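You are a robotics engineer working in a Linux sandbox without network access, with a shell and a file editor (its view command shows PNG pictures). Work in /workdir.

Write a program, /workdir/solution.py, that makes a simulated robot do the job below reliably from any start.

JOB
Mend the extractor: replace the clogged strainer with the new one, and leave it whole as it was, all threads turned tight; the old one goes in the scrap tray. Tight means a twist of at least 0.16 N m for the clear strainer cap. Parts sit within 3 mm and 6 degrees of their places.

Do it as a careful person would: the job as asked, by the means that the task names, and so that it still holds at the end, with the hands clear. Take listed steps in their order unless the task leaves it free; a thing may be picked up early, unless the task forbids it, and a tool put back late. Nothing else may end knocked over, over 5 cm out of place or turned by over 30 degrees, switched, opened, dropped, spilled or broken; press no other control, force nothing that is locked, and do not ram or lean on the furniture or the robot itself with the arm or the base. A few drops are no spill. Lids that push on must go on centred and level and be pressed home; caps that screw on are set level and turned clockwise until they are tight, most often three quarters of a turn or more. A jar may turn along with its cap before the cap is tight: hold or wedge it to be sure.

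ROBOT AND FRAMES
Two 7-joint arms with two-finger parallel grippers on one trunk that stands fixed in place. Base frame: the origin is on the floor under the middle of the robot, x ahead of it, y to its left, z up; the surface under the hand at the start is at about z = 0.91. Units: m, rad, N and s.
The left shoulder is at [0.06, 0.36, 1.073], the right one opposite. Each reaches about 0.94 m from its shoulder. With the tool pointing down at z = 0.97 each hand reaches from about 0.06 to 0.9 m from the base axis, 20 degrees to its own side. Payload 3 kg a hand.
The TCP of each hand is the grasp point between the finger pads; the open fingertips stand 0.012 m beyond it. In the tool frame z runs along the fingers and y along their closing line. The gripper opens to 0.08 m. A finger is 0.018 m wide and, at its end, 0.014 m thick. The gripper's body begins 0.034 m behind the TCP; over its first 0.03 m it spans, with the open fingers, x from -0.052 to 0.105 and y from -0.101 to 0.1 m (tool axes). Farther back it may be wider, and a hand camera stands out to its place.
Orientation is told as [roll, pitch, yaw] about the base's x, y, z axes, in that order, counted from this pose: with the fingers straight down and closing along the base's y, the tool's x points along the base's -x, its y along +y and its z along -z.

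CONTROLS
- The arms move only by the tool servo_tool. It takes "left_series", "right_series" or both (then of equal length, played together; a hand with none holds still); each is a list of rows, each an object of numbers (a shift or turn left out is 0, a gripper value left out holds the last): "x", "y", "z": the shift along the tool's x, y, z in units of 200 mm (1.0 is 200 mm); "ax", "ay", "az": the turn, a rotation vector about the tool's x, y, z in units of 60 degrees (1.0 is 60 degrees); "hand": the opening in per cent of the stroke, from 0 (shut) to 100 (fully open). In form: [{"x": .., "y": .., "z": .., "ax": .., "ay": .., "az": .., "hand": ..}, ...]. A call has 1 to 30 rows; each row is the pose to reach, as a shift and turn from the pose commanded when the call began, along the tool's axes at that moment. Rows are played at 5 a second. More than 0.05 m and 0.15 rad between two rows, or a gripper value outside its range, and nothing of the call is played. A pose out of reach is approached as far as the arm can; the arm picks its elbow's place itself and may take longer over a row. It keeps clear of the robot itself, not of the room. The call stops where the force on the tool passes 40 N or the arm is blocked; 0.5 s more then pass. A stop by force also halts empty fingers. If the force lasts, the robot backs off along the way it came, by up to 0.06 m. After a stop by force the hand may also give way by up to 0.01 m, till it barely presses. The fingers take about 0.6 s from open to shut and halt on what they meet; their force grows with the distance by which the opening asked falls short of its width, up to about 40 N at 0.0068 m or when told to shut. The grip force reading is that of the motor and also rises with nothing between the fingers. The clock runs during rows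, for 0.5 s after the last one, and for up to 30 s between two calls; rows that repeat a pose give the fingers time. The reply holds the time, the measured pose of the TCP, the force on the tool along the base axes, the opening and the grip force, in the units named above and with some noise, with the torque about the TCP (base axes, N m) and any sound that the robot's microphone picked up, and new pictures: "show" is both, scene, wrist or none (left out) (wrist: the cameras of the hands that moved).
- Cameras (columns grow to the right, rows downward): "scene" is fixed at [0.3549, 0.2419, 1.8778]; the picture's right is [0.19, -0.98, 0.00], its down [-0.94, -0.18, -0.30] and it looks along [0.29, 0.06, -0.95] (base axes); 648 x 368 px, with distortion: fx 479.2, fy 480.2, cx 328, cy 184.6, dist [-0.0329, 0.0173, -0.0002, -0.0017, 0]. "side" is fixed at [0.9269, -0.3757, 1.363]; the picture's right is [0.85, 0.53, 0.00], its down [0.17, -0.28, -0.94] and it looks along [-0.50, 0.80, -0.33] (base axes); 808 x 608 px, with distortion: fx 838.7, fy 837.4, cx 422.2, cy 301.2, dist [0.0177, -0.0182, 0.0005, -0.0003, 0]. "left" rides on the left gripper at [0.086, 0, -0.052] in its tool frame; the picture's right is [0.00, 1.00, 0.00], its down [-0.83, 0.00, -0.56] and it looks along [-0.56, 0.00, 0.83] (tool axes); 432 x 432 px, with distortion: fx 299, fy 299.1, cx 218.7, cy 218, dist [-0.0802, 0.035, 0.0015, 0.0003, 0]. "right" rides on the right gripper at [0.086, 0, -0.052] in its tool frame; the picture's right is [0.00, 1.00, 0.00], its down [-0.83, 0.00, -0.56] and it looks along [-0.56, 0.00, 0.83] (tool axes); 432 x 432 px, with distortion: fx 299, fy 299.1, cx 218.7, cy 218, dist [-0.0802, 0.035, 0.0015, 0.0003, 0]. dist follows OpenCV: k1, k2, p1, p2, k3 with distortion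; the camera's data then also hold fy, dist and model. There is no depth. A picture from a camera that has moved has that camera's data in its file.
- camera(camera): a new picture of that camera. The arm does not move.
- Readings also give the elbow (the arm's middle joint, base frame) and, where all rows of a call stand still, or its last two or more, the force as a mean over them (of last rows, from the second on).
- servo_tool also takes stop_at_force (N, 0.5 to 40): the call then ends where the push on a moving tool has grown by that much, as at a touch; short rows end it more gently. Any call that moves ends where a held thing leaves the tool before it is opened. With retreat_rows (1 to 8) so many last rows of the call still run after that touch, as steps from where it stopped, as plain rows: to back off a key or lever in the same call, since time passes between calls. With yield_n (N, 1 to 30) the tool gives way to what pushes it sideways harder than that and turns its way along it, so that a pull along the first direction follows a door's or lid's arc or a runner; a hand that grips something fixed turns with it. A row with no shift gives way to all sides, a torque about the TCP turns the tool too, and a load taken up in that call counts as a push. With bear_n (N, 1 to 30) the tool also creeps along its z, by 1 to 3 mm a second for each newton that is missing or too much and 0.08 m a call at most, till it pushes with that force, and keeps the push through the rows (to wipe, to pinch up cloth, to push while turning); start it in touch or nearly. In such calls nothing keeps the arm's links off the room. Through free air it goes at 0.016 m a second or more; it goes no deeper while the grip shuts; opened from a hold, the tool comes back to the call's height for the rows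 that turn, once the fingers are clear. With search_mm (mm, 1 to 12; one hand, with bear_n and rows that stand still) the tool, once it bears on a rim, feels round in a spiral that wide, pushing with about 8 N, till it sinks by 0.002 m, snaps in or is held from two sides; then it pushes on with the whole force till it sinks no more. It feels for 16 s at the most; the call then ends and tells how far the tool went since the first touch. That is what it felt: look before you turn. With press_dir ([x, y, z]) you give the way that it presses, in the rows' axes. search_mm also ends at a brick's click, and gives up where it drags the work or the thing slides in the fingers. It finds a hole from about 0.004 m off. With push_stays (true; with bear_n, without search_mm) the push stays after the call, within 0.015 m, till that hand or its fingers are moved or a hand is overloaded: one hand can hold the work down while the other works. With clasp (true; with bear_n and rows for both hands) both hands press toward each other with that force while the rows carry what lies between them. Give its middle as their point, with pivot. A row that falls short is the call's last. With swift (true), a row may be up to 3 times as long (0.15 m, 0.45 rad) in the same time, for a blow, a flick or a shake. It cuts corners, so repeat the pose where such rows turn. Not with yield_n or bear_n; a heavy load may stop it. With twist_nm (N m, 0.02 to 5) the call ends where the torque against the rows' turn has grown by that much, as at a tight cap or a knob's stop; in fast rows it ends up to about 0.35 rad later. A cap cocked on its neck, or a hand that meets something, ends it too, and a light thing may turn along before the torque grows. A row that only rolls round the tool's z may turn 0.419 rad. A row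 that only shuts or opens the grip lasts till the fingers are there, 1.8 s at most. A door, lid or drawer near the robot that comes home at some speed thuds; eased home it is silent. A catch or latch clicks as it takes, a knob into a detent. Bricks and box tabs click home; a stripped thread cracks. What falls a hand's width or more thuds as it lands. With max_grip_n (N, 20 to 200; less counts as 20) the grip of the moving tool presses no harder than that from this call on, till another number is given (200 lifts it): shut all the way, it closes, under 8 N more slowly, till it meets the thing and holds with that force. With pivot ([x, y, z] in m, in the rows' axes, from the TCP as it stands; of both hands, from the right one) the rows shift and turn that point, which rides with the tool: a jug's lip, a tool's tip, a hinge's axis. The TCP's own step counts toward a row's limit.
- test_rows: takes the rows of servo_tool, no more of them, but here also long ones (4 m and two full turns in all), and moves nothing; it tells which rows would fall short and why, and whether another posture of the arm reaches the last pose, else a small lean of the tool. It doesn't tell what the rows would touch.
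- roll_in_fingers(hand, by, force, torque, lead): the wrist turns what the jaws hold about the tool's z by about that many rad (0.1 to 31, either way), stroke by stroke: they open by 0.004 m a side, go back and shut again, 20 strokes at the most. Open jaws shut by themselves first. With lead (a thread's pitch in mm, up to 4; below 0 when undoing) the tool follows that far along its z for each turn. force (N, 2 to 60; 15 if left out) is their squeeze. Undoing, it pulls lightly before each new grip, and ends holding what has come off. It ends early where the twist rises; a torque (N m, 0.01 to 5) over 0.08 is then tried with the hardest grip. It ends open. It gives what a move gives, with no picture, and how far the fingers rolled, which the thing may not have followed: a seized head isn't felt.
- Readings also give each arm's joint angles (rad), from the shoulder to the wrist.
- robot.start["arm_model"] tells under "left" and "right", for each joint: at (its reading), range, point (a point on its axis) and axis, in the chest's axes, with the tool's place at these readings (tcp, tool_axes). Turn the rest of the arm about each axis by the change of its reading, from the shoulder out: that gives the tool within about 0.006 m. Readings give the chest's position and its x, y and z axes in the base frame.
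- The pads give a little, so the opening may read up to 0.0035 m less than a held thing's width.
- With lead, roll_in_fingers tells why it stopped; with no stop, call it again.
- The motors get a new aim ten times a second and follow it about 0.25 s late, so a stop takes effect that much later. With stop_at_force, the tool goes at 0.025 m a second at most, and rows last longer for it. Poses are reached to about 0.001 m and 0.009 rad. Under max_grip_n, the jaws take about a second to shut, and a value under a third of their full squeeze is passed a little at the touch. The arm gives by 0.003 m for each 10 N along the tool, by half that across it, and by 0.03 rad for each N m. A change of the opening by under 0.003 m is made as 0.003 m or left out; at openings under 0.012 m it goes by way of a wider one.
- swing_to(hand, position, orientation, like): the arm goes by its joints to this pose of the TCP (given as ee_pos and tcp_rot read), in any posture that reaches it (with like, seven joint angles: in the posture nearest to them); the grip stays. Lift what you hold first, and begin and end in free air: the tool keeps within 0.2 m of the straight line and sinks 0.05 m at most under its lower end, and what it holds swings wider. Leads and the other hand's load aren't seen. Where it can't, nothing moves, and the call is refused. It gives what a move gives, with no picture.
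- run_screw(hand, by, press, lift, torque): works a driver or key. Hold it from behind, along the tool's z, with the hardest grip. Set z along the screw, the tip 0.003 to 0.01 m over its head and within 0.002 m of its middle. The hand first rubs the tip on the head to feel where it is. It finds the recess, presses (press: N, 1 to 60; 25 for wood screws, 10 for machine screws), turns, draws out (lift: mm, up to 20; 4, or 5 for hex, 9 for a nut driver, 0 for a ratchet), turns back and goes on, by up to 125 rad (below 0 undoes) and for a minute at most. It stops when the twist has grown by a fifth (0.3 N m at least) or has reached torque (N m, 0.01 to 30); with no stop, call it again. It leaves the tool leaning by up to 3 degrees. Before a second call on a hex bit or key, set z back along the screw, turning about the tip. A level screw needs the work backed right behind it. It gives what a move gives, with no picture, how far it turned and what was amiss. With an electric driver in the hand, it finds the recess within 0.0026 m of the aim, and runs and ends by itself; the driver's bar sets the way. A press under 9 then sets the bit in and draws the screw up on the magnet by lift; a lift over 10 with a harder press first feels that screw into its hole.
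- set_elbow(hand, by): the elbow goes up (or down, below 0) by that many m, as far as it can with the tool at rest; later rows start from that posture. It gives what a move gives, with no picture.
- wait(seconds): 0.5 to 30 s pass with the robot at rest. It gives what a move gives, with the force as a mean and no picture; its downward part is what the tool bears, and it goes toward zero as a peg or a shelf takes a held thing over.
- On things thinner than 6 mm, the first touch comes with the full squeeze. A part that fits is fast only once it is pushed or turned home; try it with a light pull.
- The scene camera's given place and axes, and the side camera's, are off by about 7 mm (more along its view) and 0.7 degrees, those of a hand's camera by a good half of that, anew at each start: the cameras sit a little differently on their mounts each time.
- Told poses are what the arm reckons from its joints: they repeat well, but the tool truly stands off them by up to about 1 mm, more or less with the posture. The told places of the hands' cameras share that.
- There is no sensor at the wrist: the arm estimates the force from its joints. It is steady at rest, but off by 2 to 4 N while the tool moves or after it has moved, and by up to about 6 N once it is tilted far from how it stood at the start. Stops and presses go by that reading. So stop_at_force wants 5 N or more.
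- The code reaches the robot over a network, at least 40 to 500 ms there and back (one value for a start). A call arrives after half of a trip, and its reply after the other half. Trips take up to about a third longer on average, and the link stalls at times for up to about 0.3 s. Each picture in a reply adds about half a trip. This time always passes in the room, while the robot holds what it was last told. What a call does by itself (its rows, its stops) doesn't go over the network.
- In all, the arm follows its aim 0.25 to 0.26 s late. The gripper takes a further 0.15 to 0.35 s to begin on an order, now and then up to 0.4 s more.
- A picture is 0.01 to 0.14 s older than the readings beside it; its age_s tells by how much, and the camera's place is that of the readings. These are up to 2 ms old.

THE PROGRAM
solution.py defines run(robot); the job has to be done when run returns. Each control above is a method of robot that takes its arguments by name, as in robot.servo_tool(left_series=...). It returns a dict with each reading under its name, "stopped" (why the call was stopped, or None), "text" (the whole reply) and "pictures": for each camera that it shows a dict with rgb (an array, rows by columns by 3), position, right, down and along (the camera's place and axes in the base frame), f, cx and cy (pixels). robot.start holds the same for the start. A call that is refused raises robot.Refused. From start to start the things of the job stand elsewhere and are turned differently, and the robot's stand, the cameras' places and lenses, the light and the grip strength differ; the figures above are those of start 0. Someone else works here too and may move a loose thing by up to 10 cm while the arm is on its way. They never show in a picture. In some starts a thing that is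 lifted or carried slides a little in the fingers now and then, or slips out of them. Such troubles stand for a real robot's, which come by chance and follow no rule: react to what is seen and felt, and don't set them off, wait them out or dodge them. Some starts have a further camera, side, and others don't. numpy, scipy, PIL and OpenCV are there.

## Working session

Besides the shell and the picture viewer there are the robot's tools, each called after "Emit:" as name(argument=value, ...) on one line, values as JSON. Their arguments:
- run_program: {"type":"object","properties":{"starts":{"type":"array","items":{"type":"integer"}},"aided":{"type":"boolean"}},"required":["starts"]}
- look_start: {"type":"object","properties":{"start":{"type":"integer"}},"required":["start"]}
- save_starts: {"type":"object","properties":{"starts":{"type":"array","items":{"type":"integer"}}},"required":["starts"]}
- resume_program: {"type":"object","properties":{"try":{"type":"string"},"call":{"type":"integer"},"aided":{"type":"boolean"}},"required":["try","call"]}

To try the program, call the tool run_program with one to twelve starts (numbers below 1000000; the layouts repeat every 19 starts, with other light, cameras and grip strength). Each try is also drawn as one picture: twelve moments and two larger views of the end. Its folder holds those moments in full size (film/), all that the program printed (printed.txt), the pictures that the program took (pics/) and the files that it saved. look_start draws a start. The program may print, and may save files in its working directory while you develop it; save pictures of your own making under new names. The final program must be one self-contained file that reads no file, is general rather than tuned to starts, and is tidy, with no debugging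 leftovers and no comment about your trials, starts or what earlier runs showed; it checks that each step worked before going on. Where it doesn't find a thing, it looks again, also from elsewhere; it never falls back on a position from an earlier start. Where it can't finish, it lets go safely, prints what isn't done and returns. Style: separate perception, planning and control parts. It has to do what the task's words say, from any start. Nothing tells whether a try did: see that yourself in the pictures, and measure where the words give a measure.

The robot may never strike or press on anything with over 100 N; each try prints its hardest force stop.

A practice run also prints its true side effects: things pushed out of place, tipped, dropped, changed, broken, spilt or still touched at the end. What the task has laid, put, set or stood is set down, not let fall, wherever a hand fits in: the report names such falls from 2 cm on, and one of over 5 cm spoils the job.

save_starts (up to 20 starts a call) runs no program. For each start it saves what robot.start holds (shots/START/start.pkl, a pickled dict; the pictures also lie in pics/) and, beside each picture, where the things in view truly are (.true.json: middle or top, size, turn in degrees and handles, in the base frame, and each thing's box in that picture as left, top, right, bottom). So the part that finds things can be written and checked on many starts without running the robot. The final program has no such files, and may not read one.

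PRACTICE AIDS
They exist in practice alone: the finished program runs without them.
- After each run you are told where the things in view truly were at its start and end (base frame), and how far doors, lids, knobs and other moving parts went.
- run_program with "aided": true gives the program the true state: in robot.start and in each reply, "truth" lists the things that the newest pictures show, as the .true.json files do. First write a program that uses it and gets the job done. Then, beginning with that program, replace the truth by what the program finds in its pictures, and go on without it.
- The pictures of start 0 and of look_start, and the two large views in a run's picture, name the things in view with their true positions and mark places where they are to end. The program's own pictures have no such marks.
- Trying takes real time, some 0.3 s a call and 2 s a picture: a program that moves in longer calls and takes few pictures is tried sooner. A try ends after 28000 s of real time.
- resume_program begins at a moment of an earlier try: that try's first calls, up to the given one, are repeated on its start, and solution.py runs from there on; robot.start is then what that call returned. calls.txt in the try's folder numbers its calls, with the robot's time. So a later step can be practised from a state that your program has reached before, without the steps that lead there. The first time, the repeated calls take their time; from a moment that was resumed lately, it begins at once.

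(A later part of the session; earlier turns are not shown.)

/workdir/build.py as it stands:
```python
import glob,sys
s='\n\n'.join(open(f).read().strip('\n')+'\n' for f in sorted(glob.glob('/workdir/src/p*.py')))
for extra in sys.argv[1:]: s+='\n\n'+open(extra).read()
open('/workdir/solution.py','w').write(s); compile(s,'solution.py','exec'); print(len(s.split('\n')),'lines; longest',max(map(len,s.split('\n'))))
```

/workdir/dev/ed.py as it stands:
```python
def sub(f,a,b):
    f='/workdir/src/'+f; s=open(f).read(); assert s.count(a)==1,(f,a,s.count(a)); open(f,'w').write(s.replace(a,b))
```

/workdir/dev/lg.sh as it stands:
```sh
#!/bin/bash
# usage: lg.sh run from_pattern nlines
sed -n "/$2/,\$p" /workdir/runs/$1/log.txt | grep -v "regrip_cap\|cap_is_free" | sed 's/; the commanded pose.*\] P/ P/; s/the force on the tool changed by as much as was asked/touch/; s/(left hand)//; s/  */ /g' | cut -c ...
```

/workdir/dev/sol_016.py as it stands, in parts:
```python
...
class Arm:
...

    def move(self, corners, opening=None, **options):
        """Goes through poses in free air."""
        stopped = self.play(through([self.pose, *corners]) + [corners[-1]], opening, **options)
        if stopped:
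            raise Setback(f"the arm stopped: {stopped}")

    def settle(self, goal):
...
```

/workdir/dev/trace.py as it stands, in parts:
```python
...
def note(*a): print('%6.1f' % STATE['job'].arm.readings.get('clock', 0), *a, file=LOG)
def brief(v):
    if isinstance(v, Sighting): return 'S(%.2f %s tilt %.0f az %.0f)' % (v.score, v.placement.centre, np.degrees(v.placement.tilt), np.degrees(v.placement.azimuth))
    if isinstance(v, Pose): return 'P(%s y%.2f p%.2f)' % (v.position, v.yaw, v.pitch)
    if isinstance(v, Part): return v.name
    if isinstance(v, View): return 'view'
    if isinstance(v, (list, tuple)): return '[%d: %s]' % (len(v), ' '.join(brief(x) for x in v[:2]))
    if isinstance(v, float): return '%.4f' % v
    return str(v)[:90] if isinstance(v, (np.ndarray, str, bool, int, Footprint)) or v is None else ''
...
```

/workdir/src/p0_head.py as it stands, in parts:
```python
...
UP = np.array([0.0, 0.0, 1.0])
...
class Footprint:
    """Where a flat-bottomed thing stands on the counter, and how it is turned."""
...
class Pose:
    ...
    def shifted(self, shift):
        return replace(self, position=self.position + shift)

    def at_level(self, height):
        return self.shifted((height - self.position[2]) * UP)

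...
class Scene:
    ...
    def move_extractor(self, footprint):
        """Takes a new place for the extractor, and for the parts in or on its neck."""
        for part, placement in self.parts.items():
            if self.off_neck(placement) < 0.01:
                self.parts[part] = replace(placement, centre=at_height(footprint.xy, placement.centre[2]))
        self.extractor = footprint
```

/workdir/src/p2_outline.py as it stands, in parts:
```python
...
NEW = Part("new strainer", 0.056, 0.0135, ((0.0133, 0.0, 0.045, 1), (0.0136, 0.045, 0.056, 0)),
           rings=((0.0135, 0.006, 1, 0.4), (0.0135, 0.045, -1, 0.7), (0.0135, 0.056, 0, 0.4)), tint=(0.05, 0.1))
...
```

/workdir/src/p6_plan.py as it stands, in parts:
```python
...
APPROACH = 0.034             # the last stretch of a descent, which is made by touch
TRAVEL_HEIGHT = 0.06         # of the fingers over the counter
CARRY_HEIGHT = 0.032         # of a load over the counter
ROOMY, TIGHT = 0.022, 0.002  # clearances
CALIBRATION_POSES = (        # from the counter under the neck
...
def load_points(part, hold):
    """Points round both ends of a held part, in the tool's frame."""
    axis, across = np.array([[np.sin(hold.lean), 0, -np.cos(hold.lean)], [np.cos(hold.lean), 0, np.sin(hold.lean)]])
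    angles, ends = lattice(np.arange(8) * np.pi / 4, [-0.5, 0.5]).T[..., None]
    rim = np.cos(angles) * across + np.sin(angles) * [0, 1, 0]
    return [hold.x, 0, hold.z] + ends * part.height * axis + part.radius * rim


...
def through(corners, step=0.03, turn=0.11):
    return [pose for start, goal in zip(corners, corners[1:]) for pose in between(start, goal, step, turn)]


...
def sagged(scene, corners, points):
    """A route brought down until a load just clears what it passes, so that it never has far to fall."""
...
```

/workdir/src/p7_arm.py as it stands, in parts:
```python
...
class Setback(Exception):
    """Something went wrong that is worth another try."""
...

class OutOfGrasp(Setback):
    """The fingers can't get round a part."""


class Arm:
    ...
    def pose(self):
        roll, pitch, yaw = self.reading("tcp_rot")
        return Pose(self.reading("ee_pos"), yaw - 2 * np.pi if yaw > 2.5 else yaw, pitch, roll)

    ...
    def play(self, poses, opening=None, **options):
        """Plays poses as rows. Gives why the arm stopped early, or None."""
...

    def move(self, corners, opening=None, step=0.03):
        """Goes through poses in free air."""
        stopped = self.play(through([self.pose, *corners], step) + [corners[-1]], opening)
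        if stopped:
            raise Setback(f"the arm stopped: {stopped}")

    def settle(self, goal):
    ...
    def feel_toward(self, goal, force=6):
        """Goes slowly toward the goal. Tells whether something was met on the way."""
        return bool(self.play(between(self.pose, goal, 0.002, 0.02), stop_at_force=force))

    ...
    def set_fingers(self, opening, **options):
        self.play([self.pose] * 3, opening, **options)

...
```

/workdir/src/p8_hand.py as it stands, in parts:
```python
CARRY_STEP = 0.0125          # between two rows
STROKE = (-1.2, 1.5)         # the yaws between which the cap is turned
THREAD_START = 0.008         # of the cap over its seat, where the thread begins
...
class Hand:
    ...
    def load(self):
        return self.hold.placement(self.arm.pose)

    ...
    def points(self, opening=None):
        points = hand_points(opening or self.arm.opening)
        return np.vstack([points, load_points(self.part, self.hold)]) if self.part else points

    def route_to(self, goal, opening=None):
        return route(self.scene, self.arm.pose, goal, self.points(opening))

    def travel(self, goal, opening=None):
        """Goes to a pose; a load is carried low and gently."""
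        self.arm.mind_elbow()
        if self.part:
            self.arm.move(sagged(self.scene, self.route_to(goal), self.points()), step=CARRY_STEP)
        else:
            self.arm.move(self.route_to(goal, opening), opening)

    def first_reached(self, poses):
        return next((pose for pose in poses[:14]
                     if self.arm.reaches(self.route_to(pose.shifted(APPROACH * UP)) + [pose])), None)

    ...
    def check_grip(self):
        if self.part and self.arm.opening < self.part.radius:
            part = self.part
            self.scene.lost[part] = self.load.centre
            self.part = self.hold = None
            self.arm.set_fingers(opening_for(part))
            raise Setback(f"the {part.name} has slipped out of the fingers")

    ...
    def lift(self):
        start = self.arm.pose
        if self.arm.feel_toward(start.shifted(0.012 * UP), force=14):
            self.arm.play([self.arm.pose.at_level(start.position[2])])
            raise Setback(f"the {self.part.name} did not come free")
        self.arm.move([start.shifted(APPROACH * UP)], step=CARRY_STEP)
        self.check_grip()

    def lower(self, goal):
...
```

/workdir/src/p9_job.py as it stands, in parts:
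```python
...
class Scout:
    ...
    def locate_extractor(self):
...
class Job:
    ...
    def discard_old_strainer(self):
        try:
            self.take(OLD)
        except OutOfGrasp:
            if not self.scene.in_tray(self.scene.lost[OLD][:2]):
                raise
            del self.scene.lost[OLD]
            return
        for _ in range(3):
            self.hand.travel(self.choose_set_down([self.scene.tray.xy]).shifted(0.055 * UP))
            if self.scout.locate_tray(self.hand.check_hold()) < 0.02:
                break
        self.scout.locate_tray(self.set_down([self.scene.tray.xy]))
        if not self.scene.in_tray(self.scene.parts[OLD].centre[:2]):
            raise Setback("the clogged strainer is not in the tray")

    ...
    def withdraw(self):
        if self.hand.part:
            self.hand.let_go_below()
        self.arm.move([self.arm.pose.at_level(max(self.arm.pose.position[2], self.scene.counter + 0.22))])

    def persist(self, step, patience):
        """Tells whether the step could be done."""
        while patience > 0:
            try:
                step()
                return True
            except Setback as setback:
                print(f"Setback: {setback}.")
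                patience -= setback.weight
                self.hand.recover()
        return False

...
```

Emit:
run_program(starts=[301,302,303,304,305,306,307,308,309,310])

```text
start 301: the program ran to its end; ended at 451 s after 223 calls; force stops 0; side effects: none; picture: runs/019_start301/film.png
truly, at the start (base frame, m): strainer middle [0.611, 0.323, 0.938], turned 108.0 degrees; clear strainer cap middle [0.73, 0.392, 1.02], turned -90.0 degrees; clogged strainer middle [0.73, 0.392, 1.013], turned -90.0 degrees; scrap top [0.716, 0.255, 0.914], turned 116.0 degrees; scrap tray middle [0.716, 0.255, 0.922], turned 116.0 degrees
truly, at the end (base frame, m): strainer middle [0.731, 0.391, 1.013], turned 103.0 degrees; clear strainer cap middle [0.73, 0.392, 1.02], turned -40.0 degrees; clogged strainer middle [0.715, 0.253, 0.942], turned -91.0 degrees; scrap top [0.716, 0.255, 0.914], turned 116.0 degrees; extractor middle [0.73, 0.435, 0.964], turned -90.0 degrees; scrap tray middle [0.716, 0.255, 0.922], turned 116.0 degrees; kitchen scale tare button middle [1.014, 0.365, 0.929], slid to -0.0 (shut 0.0, open 0.002); medium measuring cylinder middle [1.05, 0.18, 1.01], turned -90.0 degrees; top wide drawer middle [0.772, 0.225, 0.752], slid to 0.0 (shut 0.0, open 0.42); kitchen scale middle [1.1, 0.42, 0.919], turned -90.0 degrees
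truly, parts that move: kitchen scale tare button slides from 0 (shut) to 2 (open) mm: -0 at the start, -0 to -0 on the way, -0 at the end; top wide drawer slides from 0 (shut) to 420 (open) mm: 0 at the start, 0 to 0 on the way, 0 at the end; middle wide drawer slides from 0 (shut) to 420 (open) mm: 0 at the start, 0 to 0 on the way, 0 at the end
The extractor is mended.

start 302: the program ran to its end; ended at 506 s after 221 calls; force stops 0; side effects: none; picture: runs/019_start302/film.png
truly, at the start (base frame, m): strainer middle [0.612, 0.44, 0.938], turned -13.0 degrees; clear strainer cap middle [0.73, 0.392, 1.02], turned -90.0 degrees; clogged strainer middle [0.73, 0.392, 1.013], turned -90.0 degrees; scrap top [0.601, 0.272, 0.914], turned -174.0 degrees; scrap tray middle [0.601, 0.272, 0.922], turned -174.0 degrees
truly, at the end (base frame, m): strainer middle [0.73, 0.391, 1.013], turned -7.0 degrees; clear strainer cap middle [0.73, 0.392, 1.02], turned -41.0 degrees; clogged strainer middle [0.599, 0.27, 0.942], turned -130.0 degrees; scrap top [0.601, 0.272, 0.914], turned -174.0 degrees; extractor middle [0.73, 0.435, 0.964], turned -90.0 degrees; scrap tray middle [0.601, 0.272, 0.922], turned -174.0 degrees; medium measuring cylinder middle [1.05, 0.18, 1.01], turned -90.0 degrees; top wide drawer middle [0.772, 0.225, 0.752], slid to 0.0 (shut 0.0, open 0.42); kitchen scale middle [1.1, 0.42, 0.919], turned -90.0 degrees
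truly, parts that move: kitchen scale tare button slides from 0 (shut) to 2 (open) mm: -0 at the start, -0 to -0 on the way, -0 at the end; top wide drawer slides from 0 (shut) to 420 (open) mm: 0 at the start, 0 to 0 on the way, 0 at the end; middle wide drawer slides from 0 (shut) to 420 (open) mm: 0 at the start, 0 to 0 on the way, 0 at the end
The extractor is mended.

start 303: the program ran to its end; ended at 435 s after 224 calls; force stops 0; side effects: none; picture: runs/019_start303/film.png
truly, at the start (base frame, m): strainer middle [0.693, 0.141, 0.938], turned 97.0 degrees; clear strainer cap middle [0.73, 0.392, 1.02], turned -90.0 degrees; clogged strainer middle [0.73, 0.392, 1.013], turned -90.0 degrees; scrap top [0.699, 0.247, 0.914], turned -155.0 degrees; extractor middle [0.73, 0.435, 0.964], turned -90.0 degrees; dirty beaker middle [0.88, -0.09, 0.946], turned -30.0 degrees
truly, at the end (base frame, m): strainer middle [0.73, 0.391, 1.013], turned 133.0 degrees; clear strainer cap middle [0.73, 0.392, 1.02], turned -39.0 degrees; clogged strainer middle [0.699, 0.246, 0.942], turned -102.0 degrees; scrap top [0.699, 0.247, 0.914], turned -155.0 degrees; extractor middle [0.73, 0.435, 0.964], turned -90.0 degrees; scrap tray middle [0.699, 0.247, 0.922], turned -155.0 degrees; kitchen scale tare button middle [1.014, 0.365, 0.929], slid to -0.0 (shut 0.0, open 0.002); medium measuring cylinder middle [1.05, 0.18, 1.01], turned -90.0 degrees; top wide drawer middle [0.772, 0.225, 0.752], slid to 0.0 (shut 0.0, open 0.42); kitchen scale middle [1.1, 0.42, 0.919], turned -90.0 degrees
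truly, parts that move: kitchen scale tare button slides from 0 (shut) to 2 (open) mm: -0 at the start, -0 to -0 on the way, -0 at the end; top wide drawer slides from 0 (shut) to 420 (open) mm: 0 at the start, 0 to 0 on the way, 0 at the end; middle wide drawer slides from 0 (shut) to 420 (open) mm: 0 at the start, 0 to 0 on the way, 0 at the end
The extractor is mended.

start 304: the program ran to its end; ended at 539 s after 297 calls; force stops 0; side effects: none; picture: runs/019_start304/film.png
truly, at the start (base frame, m): strainer middle [0.685, 0.184, 0.938], turned 168.0 degrees; clear strainer cap middle [0.68, 0.442, 1.02], turned -90.0 degrees; clogged strainer middle [0.68, 0.442, 1.013], turned -90.0 degrees; scrap top [0.607, 0.327, 0.914], turned 162.0 degrees; scrap tray middle [0.607, 0.327, 0.922], turned 162.0 degrees; extractor middle [0.68, 0.485, 0.964], turned -90.0 degrees
truly, at the end (base frame, m): strainer middle [0.682, 0.441, 1.013], turned 168.0 degrees; clear strainer cap middle [0.68, 0.442, 1.02], turned -32.0 degrees; clogged strainer middle [0.604, 0.327, 0.942], turned -129.0 degrees; scrap top [0.607, 0.327, 0.914], turned 162.0 degrees; extractor middle [0.68, 0.485, 0.964], turned -90.0 degrees; scrap tray middle [0.607, 0.327, 0.922], turned 162.0 degrees; kitchen scale tare button middle [0.964, 0.415, 0.929], slid to -0.0 (shut 0.0, open 0.002); medium measuring cylinder middle [1.0, 0.23, 1.01], turned -90.0 degrees; top wide drawer middle [0.722, 0.275, 0.752], slid to 0.0 (shut 0.0, open 0.42); kitchen scale middle [1.05, 0.47, 0.919], turned -90.0 degrees
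truly, parts that move: kitchen scale tare button slides from 0 (shut) to 2 (open) mm: -0 at the start, -0 to -0 on the way, -0 at the end; top wide drawer slides from 0 (shut) to 420 (open) mm: 0 at the start, 0 to 0 on the way, 0 at the end; middle wide drawer slides from 0 (shut) to 420 (open) mm: 0 at the start, 0 to 0 on the way, 0 at the end
Setback: the arm stopped: stopped in row 3 (left hand): the held thing left the tool; the commanded pose is now the measured one.
The extractor is mended.

start 305: the program ran to its end; ended at 558 s after 229 calls; force stops 0; side effects: none; picture: runs/019_start305/film.png
truly, at the start (base frame, m): strainer middle [0.549, 0.448, 0.938], turned 142.0 degrees; clear strainer cap middle [0.68, 0.392, 1.02], turned -90.0 degrees; clogged strainer middle [0.68, 0.392, 1.013], turned -90.0 degrees; scrap top [0.587, 0.177, 0.914], turned 14.0 degrees; scrap tray middle [0.587, 0.177, 0.922], turned 14.0 degrees; extractor middle [0.68, 0.435, 0.964], turned -90.0 degrees
truly, at the end (base frame, m): strainer middle [0.682, 0.392, 1.013], turned 155.0 degrees; clear strainer cap middle [0.681, 0.392, 1.02], turned -42.0 degrees; clogged strainer middle [0.584, 0.176, 0.942], turned -134.0 degrees; scrap top [0.587, 0.177, 0.914], turned 14.0 degrees; extractor middle [0.681, 0.435, 0.964], turned -90.0 degrees; scrap tray middle [0.587, 0.177, 0.922], turned 14.0 degrees; kitchen scale tare button middle [0.964, 0.365, 0.929], slid to -0.0 (shut 0.0, open 0.002); medium measuring cylinder middle [1.0, 0.18, 1.01], turned -90.0 degrees; top wide drawer middle [0.721, 0.225, 0.752], slid to 0.0 (shut 0.0, open 0.42); kitchen scale middle [1.05, 0.42, 0.919], turned -90.0 degrees
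truly, parts that move: kitchen scale tare button slides from 0 (shut) to 2 (open) mm: -0 at the start, -0 to -0 on the way, -0 at the end; top wide drawer slides from 0 (shut) to 420 (open) mm: 0 at the start, 0 to 0 on the way, 0 at the end; middle wide drawer slides from 0 (shut) to 420 (open) mm: 0 at the start, 0 to 0 on the way, 0 at the end
The extractor is mended.

start 306: the program ran to its end; ended at 498 s after 223 calls; force stops 0; side effects: none; picture: runs/019_start306/film.png
truly, at the start (base frame, m): strainer middle [0.482, 0.391, 0.938], turned -5.0 degrees; clear strainer cap middle [0.63, 0.392, 1.02], turned -90.0 degrees; clogged strainer middle [0.63, 0.392, 1.013], turned -90.0 degrees; scrap top [0.645, 0.255, 0.914], turned -90.0 degrees; extractor middle [0.63, 0.435, 0.964], turned -90.0 degrees; scrap tray middle [0.645, 0.255, 0.922], turned -90.0 degrees
truly, at the end (base frame, m): strainer middle [0.63, 0.391, 1.013], turned -4.0 degrees; clear strainer cap middle [0.63, 0.392, 1.02], turned -4.0 degrees; clogged strainer middle [0.643, 0.252, 0.942], turned -79.0 degrees; scrap top [0.645, 0.255, 0.914], turned -90.0 degrees; extractor middle [0.63, 0.435, 0.964], turned -90.0 degrees; scrap tray middle [0.645, 0.255, 0.922], turned -90.0 degrees; kitchen scale tare button middle [0.914, 0.365, 0.929], slid to -0.0 (shut 0.0, open 0.002); medium measuring cylinder middle [0.95, 0.18, 1.01], turned -90.0 degrees; top wide drawer middle [0.672, 0.225, 0.752], slid to 0.0 (shut 0.0, open 0.42); kitchen scale middle [1.0, 0.42, 0.919], turned -90.0 degrees
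truly, parts that move: kitchen scale tare button slides from 0 (shut) to 2 (open) mm: -0 at the start, -0 to -0 on the way, -0 at the end; middle wide drawer slides from 0 (shut) to 420 (open) mm: 0 at the start, 0 to 0 on the way, 0 at the end; top wide drawer slides from 0 (shut) to 420 (open) mm: 0 at the start, 0 to 0 on the way, 0 at the end
The extractor is mended.

start 307: the program ran to its end; ended at 552 s after 221 calls; force stops 0; side effects: none; picture: runs/019_start307/film.png
truly, at the start (base frame, m): strainer middle [0.701, 0.129, 0.938], turned -168.0 degrees; clear strainer cap middle [0.78, 0.392, 1.02], turned -90.0 degrees; clogged strainer middle [0.78, 0.392, 1.013], turned -90.0 degrees; scrap top [0.772, 0.262, 0.914], turned 141.0 degrees
truly, at the end (base frame, m): strainer middle [0.779, 0.391, 1.013], turned -168.0 degrees; clear strainer cap middle [0.779, 0.391, 1.02], turned -38.0 degrees; clogged strainer middle [0.771, 0.261, 0.942], turned -86.0 degrees; scrap top [0.772, 0.262, 0.914], turned 141.0 degrees; extractor middle [0.78, 0.434, 0.964], turned -90.0 degrees; scrap tray middle [0.772, 0.262, 0.922], turned 141.0 degrees; kitchen scale tare button middle [1.064, 0.365, 0.929], slid to -0.0 (shut 0.0, open 0.002); medium measuring cylinder middle [1.1, 0.18, 1.01], turned -90.0 degrees; top wide drawer middle [0.822, 0.225, 0.752], slid to 0.0 (shut 0.0, open 0.42); kitchen scale middle [1.15, 0.42, 0.919], turned -90.0 degrees
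truly, parts that move: kitchen scale tare button slides from 0 (shut) to 2 (open) mm: -0 at the start, -0 to -0 on the way, -0 at the end; top wide drawer slides from 0 (shut) to 420 (open) mm: 0 at the start, 0 to 0 on the way, 0 at the end; middle wide drawer slides from 0 (shut) to 420 (open) mm: 0 at the start, 0 to 0 on the way, 0 at the end
The extractor is mended.

start 308: the program ran to its end; ended at 687 s after 288 calls; force stops 0; side effects: none; picture: runs/019_start308/film.png
truly, at the start (base frame, m): strainer middle [0.584, 0.279, 0.938], turned 154.0 degrees; clear strainer cap middle [0.73, 0.392, 1.02], turned -90.0 degrees; clogged strainer middle [0.73, 0.392, 1.013], turned -90.0 degrees; scrap top [0.708, 0.274, 0.914], turned -88.0 degrees; extractor middle [0.73, 0.435, 0.964], turned -90.0 degrees; scrap tray middle [0.708, 0.274, 0.922], turned -88.0 degrees
truly, at the end (base frame, m): strainer middle [0.728, 0.391, 1.013], turned 154.0 degrees; clear strainer cap middle [0.729, 0.391, 1.02], turned -43.0 degrees; clogged strainer middle [0.709, 0.272, 0.942], turned -91.0 degrees; scrap top [0.708, 0.274, 0.914], turned -88.0 degrees; extractor middle [0.729, 0.434, 0.964], turned -90.0 degrees; scrap tray middle [0.708, 0.274, 0.922], turned -88.0 degrees; kitchen scale tare button middle [1.014, 0.365, 0.929], slid to -0.0 (shut 0.0, open 0.002); medium measuring cylinder middle [1.05, 0.18, 1.01], turned -90.0 degrees; top wide drawer middle [0.772, 0.225, 0.752], slid to 0.0 (shut 0.0, open 0.42); kitchen scale middle [1.1, 0.42, 0.919], turned -90.0 degrees
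truly, parts that move: kitchen scale tare button slides from 0 (shut) to 2 (open) mm: -0 at the start, -0 to -0 on the way, -0 at the end; top wide drawer slides from 0 (shut) to 420 (open) mm: 0 at the start, 0 to 0 on the way, 0 at the end; middle wide drawer slides from 0 (shut) to 420 (open) mm: 0 at the start, 0 to 0 on the way, 0 at the end
Setback: the cap is not where it was.
Setback: the cap has to be taken anew.
The extractor is mended.

start 309: the program ran to its end; ended at 542 s after 276 calls; force stops 0; side effects: none; picture: runs/019_start309/film.png
truly, at the start (base frame, m): strainer middle [0.602, 0.133, 0.938], turned -169.0 degrees; clear strainer cap middle [0.73, 0.392, 1.02], turned -90.0 degrees; clogged strainer middle [0.73, 0.392, 1.013], turned -90.0 degrees; scrap top [0.706, 0.223, 0.914], turned 16.0 degrees; extractor middle [0.73, 0.435, 0.964], turned -90.0 degrees
truly, at the end (base frame, m): strainer middle [0.729, 0.391, 1.013], turned -170.0 degrees; clear strainer cap middle [0.73, 0.392, 1.02], turned -51.0 degrees; clogged strainer middle [0.703, 0.222, 0.942], turned -130.0 degrees; scrap top [0.706, 0.223, 0.914], turned 16.0 degrees; extractor middle [0.73, 0.435, 0.964], turned -90.0 degrees; scrap tray middle [0.706, 0.223, 0.922], turned 16.0 degrees; kitchen scale tare button middle [1.014, 0.365, 0.929], slid to -0.0 (shut 0.0, open 0.002); medium measuring cylinder middle [1.05, 0.18, 1.01], turned -90.0 degrees; top wide drawer middle [0.772, 0.225, 0.752], slid to 0.0 (shut 0.0, open 0.42); kitchen scale middle [1.1, 0.42, 0.919], turned -90.0 degrees
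truly, parts that move: kitchen scale tare button slides from 0 (shut) to 2 (open) mm: -0 at the start, -0 to -0 on the way, -0 at the end; top wide drawer slides from 0 (shut) to 420 (open) mm: 0 at the start, 0 to 0 on the way, 0 at the end; middle wide drawer slides from 0 (shut) to 420 (open) mm: 0 at the start, 0 to 0 on the way, 0 at the end
Setback: the cap is not where it was.
The extractor is mended.

start 310: the program ran to its end; ended at 533 s after 224 calls; force stops 0; side effects: none; picture: runs/019_start310/film.png
truly, at the start (base frame, m): strainer middle [0.568, 0.268, 0.938], turned 11.0 degrees; clear strainer cap middle [0.68, 0.442, 1.02], turned -90.0 degrees; clogged strainer middle [0.68, 0.442, 1.013], turned -90.0 degrees; scrap top [0.67, 0.286, 0.914], turned -141.0 degrees; extractor middle [0.68, 0.485, 0.964], turned -90.0 degrees
truly, at the end (base frame, m): strainer middle [0.681, 0.442, 1.013], turned 10.0 degrees; clear strainer cap middle [0.68, 0.441, 1.02], turned -42.0 degrees; clogged strainer middle [0.667, 0.283, 0.942], turned -131.0 degrees; scrap top [0.67, 0.286, 0.914], turned -141.0 degrees; extractor middle [0.68, 0.484, 0.964], turned -91.0 degrees; scrap tray middle [0.67, 0.286, 0.922], turned -141.0 degrees; top wide drawer middle [0.722, 0.275, 0.752], slid to 0.0 (shut 0.0, open 0.42)
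truly, parts that move: kitchen scale tare button slides from 0 (shut) to 2 (open) mm: -0 at the start, -0 to -0 on the way, -0 at the end; top wide drawer slides from 0 (shut) to 420 (open) mm: 0 at the start, 0 to 0 on the way, 0 at the end; middle wide drawer slides from 0 (shut) to 420 (open) mm: 0 at the start, 0 to 0 on the way, 0 at the end
The extractor is mended.
```

```bash
cd /workdir; for s in 301 302 303 304 305 306 307 308 309 310; do f=runs/019_start$s/log.txt; echo "$s $(grep -c '  elbow \[' $f) $(grep 'elbow-wall' $f | sed 's/.*min/min/')"; done; grep -h "nip_up\|start_thread" runs/019_start30[156]/log.txt | cut -c1-330; grep -h "  elbow \[" runs/019_start30[48]/log.txt | cut -c1-150 | head -8; dev/lg.sh 019_start304 "left the tool" 12 200;  grep -B3 "left the tool" runs/019_start304/log.txt | cut -c1-200 | head -4
```

```text
301 0 min [-0.2418 -0.225  -0.204  -1.55  ] max [-0.1698  0.236   0.215   1.768 ]
302 0 min [-0.2526 -0.195  -0.326  -1.557 ] max [-0.1726  0.304   0.14    1.754 ]
303 0 min [-0.2587 -0.278  -0.209  -1.548 ] max [-0.1658  0.227   0.241   1.758 ]
304 0 min [-0.3024 -0.244  -0.262  -1.682 ] max [-0.2223  0.241   0.119   1.689 ]
305 0 min [-0.2435 -0.201  -0.22   -1.588 ] max [-0.1814  0.243   0.164   1.772 ]
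306 0 min [-0.2285 -0.155  -0.143  -1.602 ] max [-0.1867  0.188   0.166   1.789 ]
307 0 min [-0.2683 -0.274  -0.197  -1.517 ] max [-0.1572  0.272   0.3     1.752 ]
308 0 min [-0.2411 -0.248  -0.246  -1.539 ] max [-0.169  0.246  0.239  1.906]
309 0 min [-0.256 -0.264 -0.225 -1.548] max [-0.1681  0.311   0.253   1.887 ]
310 0 min [-0.271 -0.295 -0.176 -1.665] max [-0.2169  0.14    0.176   1.696 ]
 314.8 start_thread  -> None | P([0.7301 0.3895 1.0426] y-1.20 p0.00) w 0.0490 F [-0.4 -2.7  7.1] Tz -0.03 hold 0.0002 0.0140 0.002 foot 0.0930 (9s)
0.12 0.32 0.72  433.3 nip_up  -> True | P([0.7298 0.3898 1.0358] y-0.26 p-0.01) w 0.0486 F [-0.2 -3.9 -0.9] Tz 0.72 hold 0.0000 0.0140 0.000 foot 0.0862 (3s)
 397.1 start_thread  -> None | P([0.6803 0.3935 1.0404] y-1.20 p-0.00) w 0.0488 F [-1.8  4.   5.1] Tz 0.00 hold -0.0000 0.0135 0.000 foot 0.0918 (8s)
0.01 0.30 0.30 0.44 0.40 0.34 0.38 0.42 0.61  534.5 nip_up  -> True | P([0.6815 0.3922 1.0369] y-0.28 p0.01) w 0.0488 F [0.5 0.  0.4] Tz 0.61 hold 0.0000 0.0140 0.000 foot 0.0878 (19s)
 347.6 start_thread  -> None | P([0.6302 0.3914 1.0422] y-1.20 p0.00) w 0.0499 F [-8.4  1.2  5.8] Tz 0.00 hold 0.0001 0.0140 0.000 foot 0.0927 (10s)
-0.13 0.14 0.17 0.17 0.18 0.52 0.86  477.0 nip_up  -> True | P([0.6308 0.3914 1.0348] y-0.33 p-0.01) w 0.0499 F [-1.5  0.   0.2] Tz 0.86 hold 0.0000 0.0140 0.000 foot 0.0853 (9s)
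 199.9 stop stopped in row 3 : the held thing left the tool P([0.6803 0.4419 1.0658] y0.90 p-0.00) [ 0.8 -0.4 0.7]
 199.9 lift SETBACK the arm stopped: stopped in row 3 : the held thing left the tool; the commanded pose is now the measured one
 203.7 recover -> None | P([0.6804 0.4419 1.0659] y0.90 p-0.00) w 0.0513 F [ 0.6 -0.6 0.7] Tz 0.06 (2s)
 208.1 find_extractor -> Footprint(xy=array([0.6803, 0.4413]), yaw=np.float64(1.555)) (1s)
 208.1 find_tray -> Footprint(xy=array([0.6067, 0.3271]), yaw=np.float64(2.8270000000000004)) (0s)
 222.3 search_part clogged strainer -> [2: S(0.62 [0.6792 0.4438 1.0135] tilt 0 az 1) S(0.62 [0.6792 0.4439 1.0135] tilt 0 az -124)] (22s)
 222.3 grasps clogged strainer -> [156: P([0.6792 0.4438 1.0305] y0.90 p0.00) P([0.6792 0.4438 1.0305] y1.20 p0.00)] (1s)
 222.3 first_reached -> P([0.6792 0.4438 1.0305] y0.90 p0.00) | P([0.6867 0.4172 1.1132] y1.80 p0.00) w 0.0801 F [0.7 0. 1.1] Tz 0.04 (11s)
 246.8 fit_near clogged strainer -> S(0.72 [0.6791 0.4435 1.0147] tilt 0 az 5) (0s)
 248.9 fit_near clogged strainer -> S(0.60 [0.6782 0.4431 1.0145] tilt 0 az 6) (0s)
 257.1 fit_near clogged strainer -> S(0.58 [0.6801 0.4456 1.013 ] tilt 0 az 10) (0s)
 260.7 grip clogged strainer -> None | P([0.6784 0.4435 1.0315] y0.90 p0.00) w 0.0270 F [ 0.7 -1.2 0.3] Tz -0.11 hold 0.0004 0.0170 0.001 foot 0.0756 (3s)
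 184.7 fit_near clogged strainer -> S(0.60 [0.6792 0.4428 1.0141] tilt 0 az -5)  (0s)
 192.9 fit_near clogged strainer -> S(0.54 [0.6805 0.4442 1.0136] tilt 0 az -28)  (0s)
 196.7 grip clogged strainer -> None | P([0.6798 0.442  1.0313] y0.90 p-0.00) w 0.0267 F [0.1 0.  0.7] Tz -0.34 hold -0.0002 0.0172 -0.002 foot 0.0752 (4s)
 199.9   stop stopped in row 3 (left hand): the held thing left the tool; the commanded pose is now the measured one [] P([0.6803 0.4419 1.0658] y0.90 p-0.00) [ 0.8 -0.4  0.7]
```

```bash
cd /workdir; ls runs/019_start304/pics/*.png | wc -l; grep -n "fit_near flange\|calibrate_mount\|lower \|fit_held new\|fit_near new\|grip new" runs/019_start304/log.txt | cut -c1-215; python3 - <<'E'
import glob,json
for f in sorted(glob.glob('/workdir/runs/019_start304/pics/*left.json'))[-16:]:
    d=json.load(open(f)); print(f[-13:],d['position'])
E
```

```text
47
3:  28.1 fit_near flange with cap -> S(0.86 [0.6799 0.4434 1.016 ] tilt 0 az -179)  (4s)
4:  28.1 calibrate_mount  -> [2: [-0.0002 -0.0017 -0.0052 -0.005  -0.003  -0.0054] S(0.87 [0.6799 0.4434 1.016 ] tilt 0 az 0)]  (7s)
32: 175.8 lower  -> 0.0005 | P([0.7557 0.3231 0.9505] y1.60 p0.00) w 0.0495 F [-0.4  0.9  1. ] Tz -0.07 hold 0.0000 0.0140 0.000 foot 0.0005 (16s)
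64: 279.3 lower  -> -0.0005 | P([0.603  0.3271 0.9604] y0.41 p-0.02) w 0.0270 F [ 0.7 -0.3  0.3] Tz 0.03 hold -0.0025 0.0180 -0.017 foot 0.0035 (11s)
70: 285.6 fit_near new strainer -> S(0.87 [0.6853 0.1862 0.9383] tilt 0 az 39)  (0s)
71: 287.7 fit_near new strainer -> S(0.83 [0.6855 0.186  0.9386] tilt 1 az 175)  (0s)
72: 295.9 fit_near new strainer -> S(0.73 [0.6861 0.1864 0.9388] tilt 0 az 11)  (0s)
73: 299.5 grip new strainer -> None | P([0.6853 0.1863 0.9555] y0.20 p-0.01) w 0.0270 F [0.5 0.2 0.5] Tz -0.03 hold -0.0000 0.0169 0.010 foot -0.0004 (3s)
75: 310.5 fit_held new strainer -> S(0.69 [0.6804 0.4436 1.0735] tilt 2 az 4)  (1s)
77: 310.5 fit_near flange -> S(0.88 [0.6805 0.4434 0.9899] tilt 0 az 58)  (0s)
78: 313.5 fit_held new strainer -> S(0.73 [0.6818 0.444  1.0471] tilt 2 az 14)  (1s)
81: 321.0 lower  -> -0.0001 | P([0.6806 0.4428 1.0308] y0.20 p0.01) w 0.0270 F [ 1.6 -0.9  0.7] Tz -0.06 hold -0.0000 0.0169 0.010 foot 0.0749 (12s)
83: 323.7 fit_near new strainer -> S(0.73 [0.6799 0.443  1.014 ] tilt 0 az 141)  (0s)
93: 354.5 fit_near flange -> S(0.78 [0.6799 0.4437 0.9909] tilt 0 az -102)  (0s)
98: 365.6 lower  -> 0.0084 | P([0.6803 0.4432 1.0605] y1.50 p-0.01) w 0.0492 F [ 1.6 -0.3  2. ] Tz -0.08 hold 0.0003 0.0231 -0.010 foot 0.1014 (17s)
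173_left.json [0.5233, 0.2926, 1.0451]
179_left.json [0.5237, 0.2935, 1.0655]
183_left.json [0.5994, 0.1686, 1.0829]
185_left.json [0.6017, 0.1701, 1.0416]
191_left.json [0.6005, 0.1702, 1.0071]
199_left.json [0.5961, 0.426, 1.1439]
201_left.json [0.5972, 0.4269, 1.117]
208_left.json [0.5971, 0.4264, 1.138]
211_left.json [0.751, 0.2377, 1.0774]
213_left.json [0.7511, 0.2367, 1.035]
220_left.json [0.7514, 0.2371, 1.0015]
227_left.json [0.6741, 0.3579, 1.1543]
230_left.json [0.6762, 0.3572, 1.1374]
331_left.json [0.6729, 0.5562, 1.1865]
334_left.json [0.5731, 0.4105, 1.1868]
337_left.json [0.7071, 0.3346, 1.1865]
```

```bash
cd /workdir; sed -n '89,104p' runs/019_start304/log.txt | sed 's/; the commanded pose.*\] P/ P/; s/  */ /g' | cut -c1-200; grep -h "nip_up" runs/019_start304/log.txt | cut -c1-250; python3 - <<'E'
import cv2,numpy as np
ims=[cv2.resize(cv2.imread(f'/workdir/runs/019_start304/pics/{n}_left.png')[130:400,85:355],None,fx=2.2,fy=2.2,interpolation=cv2.INTER_CUBIC) for n in (199,208,220,227)]
cv2.imwrite('/workdir/v/a.png',np.vstack([np.hstack(ims[:2]),np.hstack(ims[2:])]))
E
```

```text
 343.2 grip cap -> None | P([0.7564 0.3231 0.95 ] y1.50 p-0.01) w 0.0501 F [0.8 0.4 1.5] Tz -0.11 hold 0.0005 0.0139 -0.005 foot 0.0002 (3s)
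 346.3 lift -> None | P([0.7564 0.3228 0.9848] y1.50 p-0.01) w 0.0492 F [ 0.3 -0.4 0.6] Tz -0.15 hold 0.0005 0.0139 -0.005 foot 0.0350 (3s)
 354.5 fit_held cap -> S(0.57 [0.6801 0.4429 1.0792] tilt 1 az 150) (4s)
 354.5 check_hold -> view | P([0.6798 0.4432 1.1023] y1.50 p0.00) w 0.0492 F [ 1.3 -1.2 -0.3] Tz -0.02 hold 0.0003 0.0231 -0.010 foot 0.1432 (4s)
 354.5 fit_near flange -> S(0.78 [0.6799 0.4437 0.9909] tilt 0 az -102) (0s)
 357.5 fit_held cap -> S(0.56 [0.6815 0.443 1.0636] tilt 1 az 121) (3s)
 357.5 check_hold -> view | P([0.6811 0.4439 1.0863] y1.51 p-0.01) w 0.0492 F [1.2 0. 0.4] Tz -0.12 hold 0.0003 0.0231 -0.010 foot 0.1272 (3s)
 364.4 stop stopped in row 16 (left hand): the force on the tool changed by as much as was asked P([0.6803 0.4432 1.0605] y1.50 p-0.01) [ 1.1 -0.9 2.4]
 365.6 stop stopped in row 3 (left hand): the force on the tool changed by as much as was asked P([0.6803 0.4432 1.0605] y1.50 p-0.01) [ 1.6 -0.3 2. ]
 365.6 lower -> 0.0084 | P([0.6803 0.4432 1.0605] y1.50 p-0.01) w 0.0492 F [ 1.6 -0.3 2. ] Tz -0.08 hold 0.0003 0.0231 -0.010 foot 0.1014 (17s)
 370.0 stop stopped in row 5 (left hand): it sank and bears again, or is held from two sides P([0.6794 0.4437 1.0526] y1.50 p-0.01) [ 1.2 -0.2 1.5]
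 370.0 feel_for_opening -> None | P([0.6794 0.4437 1.0526] y1.50 p-0.01) w 0.0492 F [ 1.2 -0.2 1.5] Tz -0.13 hold 0.0003 0.0231 -0.010 foot 0.0935 (8s)
 375.6 start_thread -> None | P([0.6794 0.4421 1.0509] y-1.20 p-0.01) w 0.0492 F [ 0. -4.1 6. ] Tz -0.06 hold 0.0003 0.0231 -0.010 foot 0.0918 (11s)
 388.7 regrip_cap -> None | P([0.6796 0.4436 1.0419] y1.50 p0.00) w 0.0498 F [-3.6 -1.8 0.9] Tz -0.05 hold 0.0000 0.0140 0.000 foot 0.0919 (12s)
 417.4 regrip_cap -> None | P([0.6796 0.4436 1.0404] y1.50 p-0.00) w 0.0498 F [-5.3 -0.3 0.8] Tz 0.08 hold 0.0000 0.0140 0.000 foot 0.0904 (11s)
 447.2 regrip_cap -> None | P([0.6794 0.4444 1.039 ] y1.50 p-0.00) w 0.0498 F [-1.3 1.3 0.6] Tz -0.08 hold 0.0000 0.0140 0.000 foot 0.0890 (10s)
-0.01 -0.01 0.06 0.08 -0.02 0.00 -0.02 -0.12 -0.23 -0.14 -0.10 -0.07 -0.17 -0.23 -0.17 -0.19 -0.10 -0.07 -0.18 -0.08 -0.15 -0.14 -0.09 -0.13 -0.12 -0.04 -0.04 -0.04 -0.11 -0.06 -0.08 -0.14  500.9 nip_up  ->  | P([0.6801 0.4434 1.0369] y1.09 p0.00) w 
0.16 0.21 0.36 0.26 0.22 0.29 0.21 0.20 0.12 0.11 0.06 0.17 0.35 0.52 0.95  521.6 nip_up  -> True | P([0.6804 0.4425 1.0363] y-0.26 p0.00) w 0.0498 F [ 0.7 -0.9  0.8] Tz 0.95 hold 0.0000 0.0140 0.000 foot 0.0863 (16s)
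```

View /workdir/v/a.png

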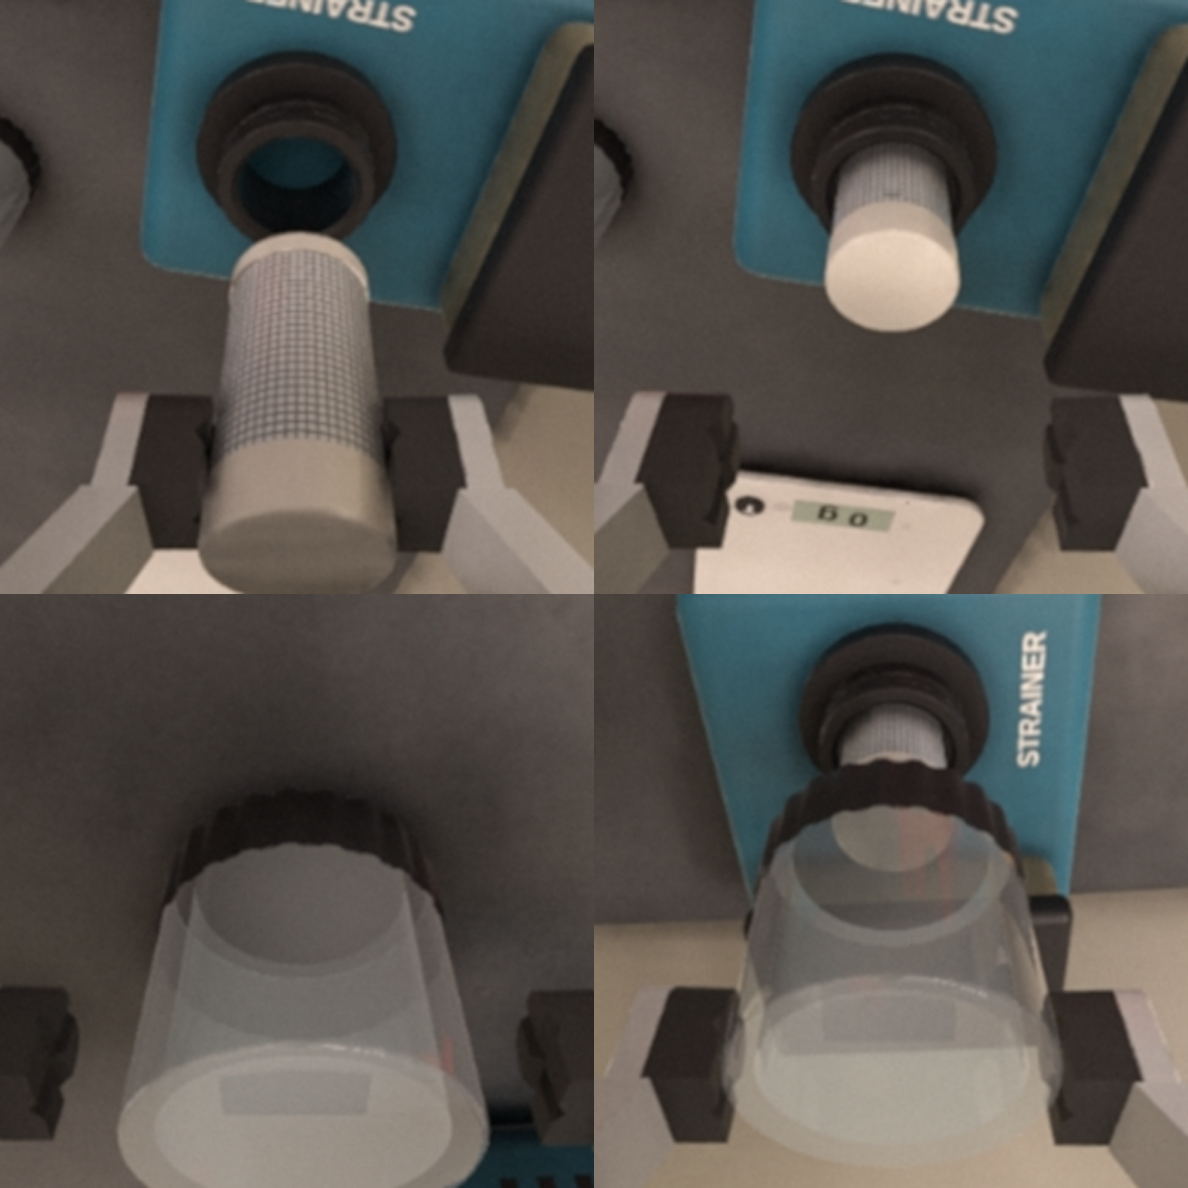

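```bash
cd /workdir; python3 - <<'E'
import sys; sys.path.insert(0,'dev')
from ed import sub
sub('p6_plan.py','''CARRY_HEIGHT = 0.032         # of a load over the counter
''','''CARRY_HEIGHT = 0.02          # of a load over the counter
SLIDE = 0.012                # how far a load may have slid out of the fingers unseen
''')
sub('p6_plan.py','''    """Points round both ends of a held part, in the tool's frame."""''','''    """Points round both ends of a held part, in the tool's frame, with room for it to slide."""''')
sub('p6_plan.py','''    return [hold.x, 0, hold.z] + ends * part.height * axis + part.radius * rim
''','''    points = [hold.x, 0, hold.z] + ends * part.height * axis + part.radius * rim
    return np.vstack([points, points + [0, 0, SLIDE]])
''')
sub('p7_arm.py','''class OutOfGrasp(Setback):''','''class Bump(Setback):
    """The arm has met something where the way was thought to be free."""
    weight = 2


class OutOfGrasp(Setback):''')
sub('p7_arm.py','''    def move(self, corners, opening=None, step=0.03):
        """Goes through poses in free air."""
        stopped = self.play(through([self.pose, *corners], step) + [corners[-1]], opening)
        if stopped:
            raise Setback(f"the arm stopped: {stopped}")
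''','''    def move(self, corners, opening=None, **options):
        """Goes through poses in free air."""
        stopped = self.play(through([self.pose, *corners]) + [corners[-1]], opening, **options)
        if stopped:
            raise (Bump if "force" in stopped or "blocked" in stopped else Setback)(f"the arm stopped: {stopped}")
''')
sub('p8_hand.py','''CARRY_STEP = 0.0125          # between two rows
''','''CARRY_GUARD = 12             # N, the push at which a carry stops
''')
sub('p8_hand.py','''        """Goes to a pose; a load is carried low and gently."""''','''        """Goes to a pose. A load is carried low, and stops at a light touch."""''')
sub('p8_hand.py','''self.points()), step=CARRY_STEP)''','''self.points()), stop_at_force=CARRY_GUARD)''')
sub('p8_hand.py','''        if self.arm.feel_toward(start.shifted(0.012 * UP), force=14):
            self.arm.play([self.arm.pose.at_level(start.position[2])])
            raise Setback(f"the {self.part.name} did not come free")
        self.arm.move([start.shifted(APPROACH * UP)], step=CARRY_STEP)
        self.check_grip()
''','''        stopped = self.arm.feel_toward(start.shifted(APPROACH * UP), force=14)
        self.check_grip()
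        if stopped:
            raise Setback(f"the {self.part.name} did not come away")
''')
E
sed -n '/def lift/,/def lower/p' src/p8_hand.py
```

```text
    def lift(self):
        start = self.arm.pose
        stopped = self.arm.feel_toward(start.shifted(APPROACH * UP), force=14)
        self.check_grip()
        if stopped:
            raise Setback(f"the {self.part.name} did not come away")

    def lower(self, goal):
```

```bash
cd /workdir; python3 - <<'E'
import sys; sys.path.insert(0,'dev')
from ed import sub
sub('p8_hand.py','''        stopped = self.arm.feel_toward(start.shifted(APPROACH * UP), force=14)
        self.check_grip()
        if stopped:
            raise Setback(f"the {self.part.name} did not come away")
''','''        if self.arm.feel_toward(start.shifted(0.012 * UP), force=14):
            self.arm.play([self.arm.pose.at_level(start.position[2])])
            raise Setback(f"the {self.part.name} did not come free")
        self.arm.move([start.shifted(APPROACH * UP)], stop_at_force=CARRY_GUARD)
        self.check_grip()
''')
sub('p8_hand.py','''    def first_reached(self''','''    def rise_clear(self):
        self.arm.move([self.arm.pose.at_level(max(self.arm.pose.position[2], self.scene.counter + 0.22))])

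    def first_reached(self''')
sub('p9_job.py','''        self.arm.move([self.arm.pose.at_level(max(self.arm.pose.position[2], self.scene.counter + 0.22))])
''','''        self.hand.rise_clear()

    def recover(self, setback):
        self.hand.recover()
        if isinstance(setback, Bump) and self.scene.extractor:
            with suppress(Setback):
                self.hand.rise_clear()
                self.scout.locate_extractor()
''')
sub('p9_job.py','''                patience -= setback.weight
                self.hand.recover()
''','''                patience -= setback.weight
                self.recover(setback)
''')
sub('p9_job.py','''.shifted(0.055 * UP))
            if self.scout''','''.shifted(0.044 * UP))
            if self.scout''')
E
cat > dev/x_drop.py <<'E'
def prepare_test(robot, job):
    rng = np.random.default_rng(int(robot.start['pictures']['left']['rgb'].astype(np.int64).sum()))
    cases = CASES if 'CASES' in globals() else [0, 1, 2, 3]
    plan = {int(k): float(rng.choice([0, .05, .1, .15, .25, .45, .65])) for k in rng.choice(cases, min(2, len(cases)), replace=False)}
    moved = [None, 'new', 'tray', 'ex0', 'ex1', 'ex2', 'ex3'][rng.integers(7)] if 'MOVED' in globals() else None
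    if moved: plan = dict(list(plan.items())[:1])
    print('PLAN', plan, moved)
    stage = {'k': -1}
    def shift():
        a = rng.uniform(0, 6.28); d = rng.uniform(.04, .08) * np.array([np.cos(a), -abs(np.sin(a)) if moved[:2] == 'ex' else np.sin(a)])
        note('FORCED BELIEF', moved, d); return d
    for k, n in enumerate(['take_cap_off', 'discard_old_strainer', 'insert_new_strainer', 'screw_cap_on']):
        def wrap(f, k):
            def g():
                sc = job.scene
                if stage['k'] != k:
                    if moved == 'new' and k == 2: sc.parts[NEW].centre[:2] += shift()
                    if moved == 'tray' and k == 1: sc.tray = Footprint(sc.tray.xy + shift(), sc.tray.yaw)
                    if moved == 'ex%d' % k: sc.move_extractor(Footprint(sc.extractor.xy + shift(), sc.extractor.yaw))
                stage['k'] = k; return f()
            return g
        setattr(job, n, wrap(getattr(job, n), k))
    travel = job.hand.travel
    def forced(goal, opening=None):
        h = job.hand
        if h.part and stage['k'] in plan:
            share = plan.pop(stage['k'])
            poses = through([h.arm.pose] + sagged(job.scene, h.route_to(goal), h.points()), .005, .045); n = int(round(share * len(poses)))
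            if n: h.arm.play(poses[:n])
            rest = poses[n:n + 3] if share else []
            rest = rest + [(rest or [h.arm.pose])[-1]] * 2
            h.arm.play(rest, h.part.width + .007)
            note('FORCED DROP', h.part.name, share, brief(h.arm.pose))
            h.arm.set_fingers(0.0)
            raise Setback('forced drop')
        return travel(goal, opening)
    job.hand.travel = forced
E
echo "MOVED = True" > dev/x_moved.py; python3 dev/t_sag.py | cut -c1-250 | head -12; python3 build.py dev/trace.py dev/x_drop.py dev/x_moved.py; awk 'length>120{print FILENAME": "FNR}' src/*.py
```

```text
cap 26 rows 0.25s min room 0.016
0/139 0/150 0/162 11/162 23/162 34/162 46/162 57/162 63/157 68/152 72/142 76/132 80/122 85/112 91/102 103/102 114/102 120/97 125/92 128/80 130/69 132/57 134/46 137/34 148/34 148/34
clogged strainer 20 rows 0.14s min room 0.029
0/120 0/132 11/132 23/132 34/132 46/132 57/132 63/127 69/122 75/112 80/102 83/91 86/81 89/70 92/59 103/59 115/59 126/59 138/59 138/59
new strainer 21 rows 0.11s min room 0.031
0/34 11/34 17/38 23/42 34/42 36/54 39/66 41/78 43/90 46/102 57/102 68/102 74/112 80/122 91/125 102/127 114/130 125/132 137/132 148/132 148/135
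new strainer 4 rows 0.04s min room -0.008
0/132 0/132 0/121 0/109
cap 24 rows 0.22s min room 0.021
0/34 11/34 14/46 16/57 18/69 21/80 23/92 28/97 34/102 46/102 57/102 63/112 68/122 72/132 76/142 80/152 85/157 91/162 103/162 114/162 125/162 137/162 148/162 148/153
cap 5 rows 0.05s min room 0.006
0/162 0/162 0/150 0/139 0/127
1817 lines; longest 235
```

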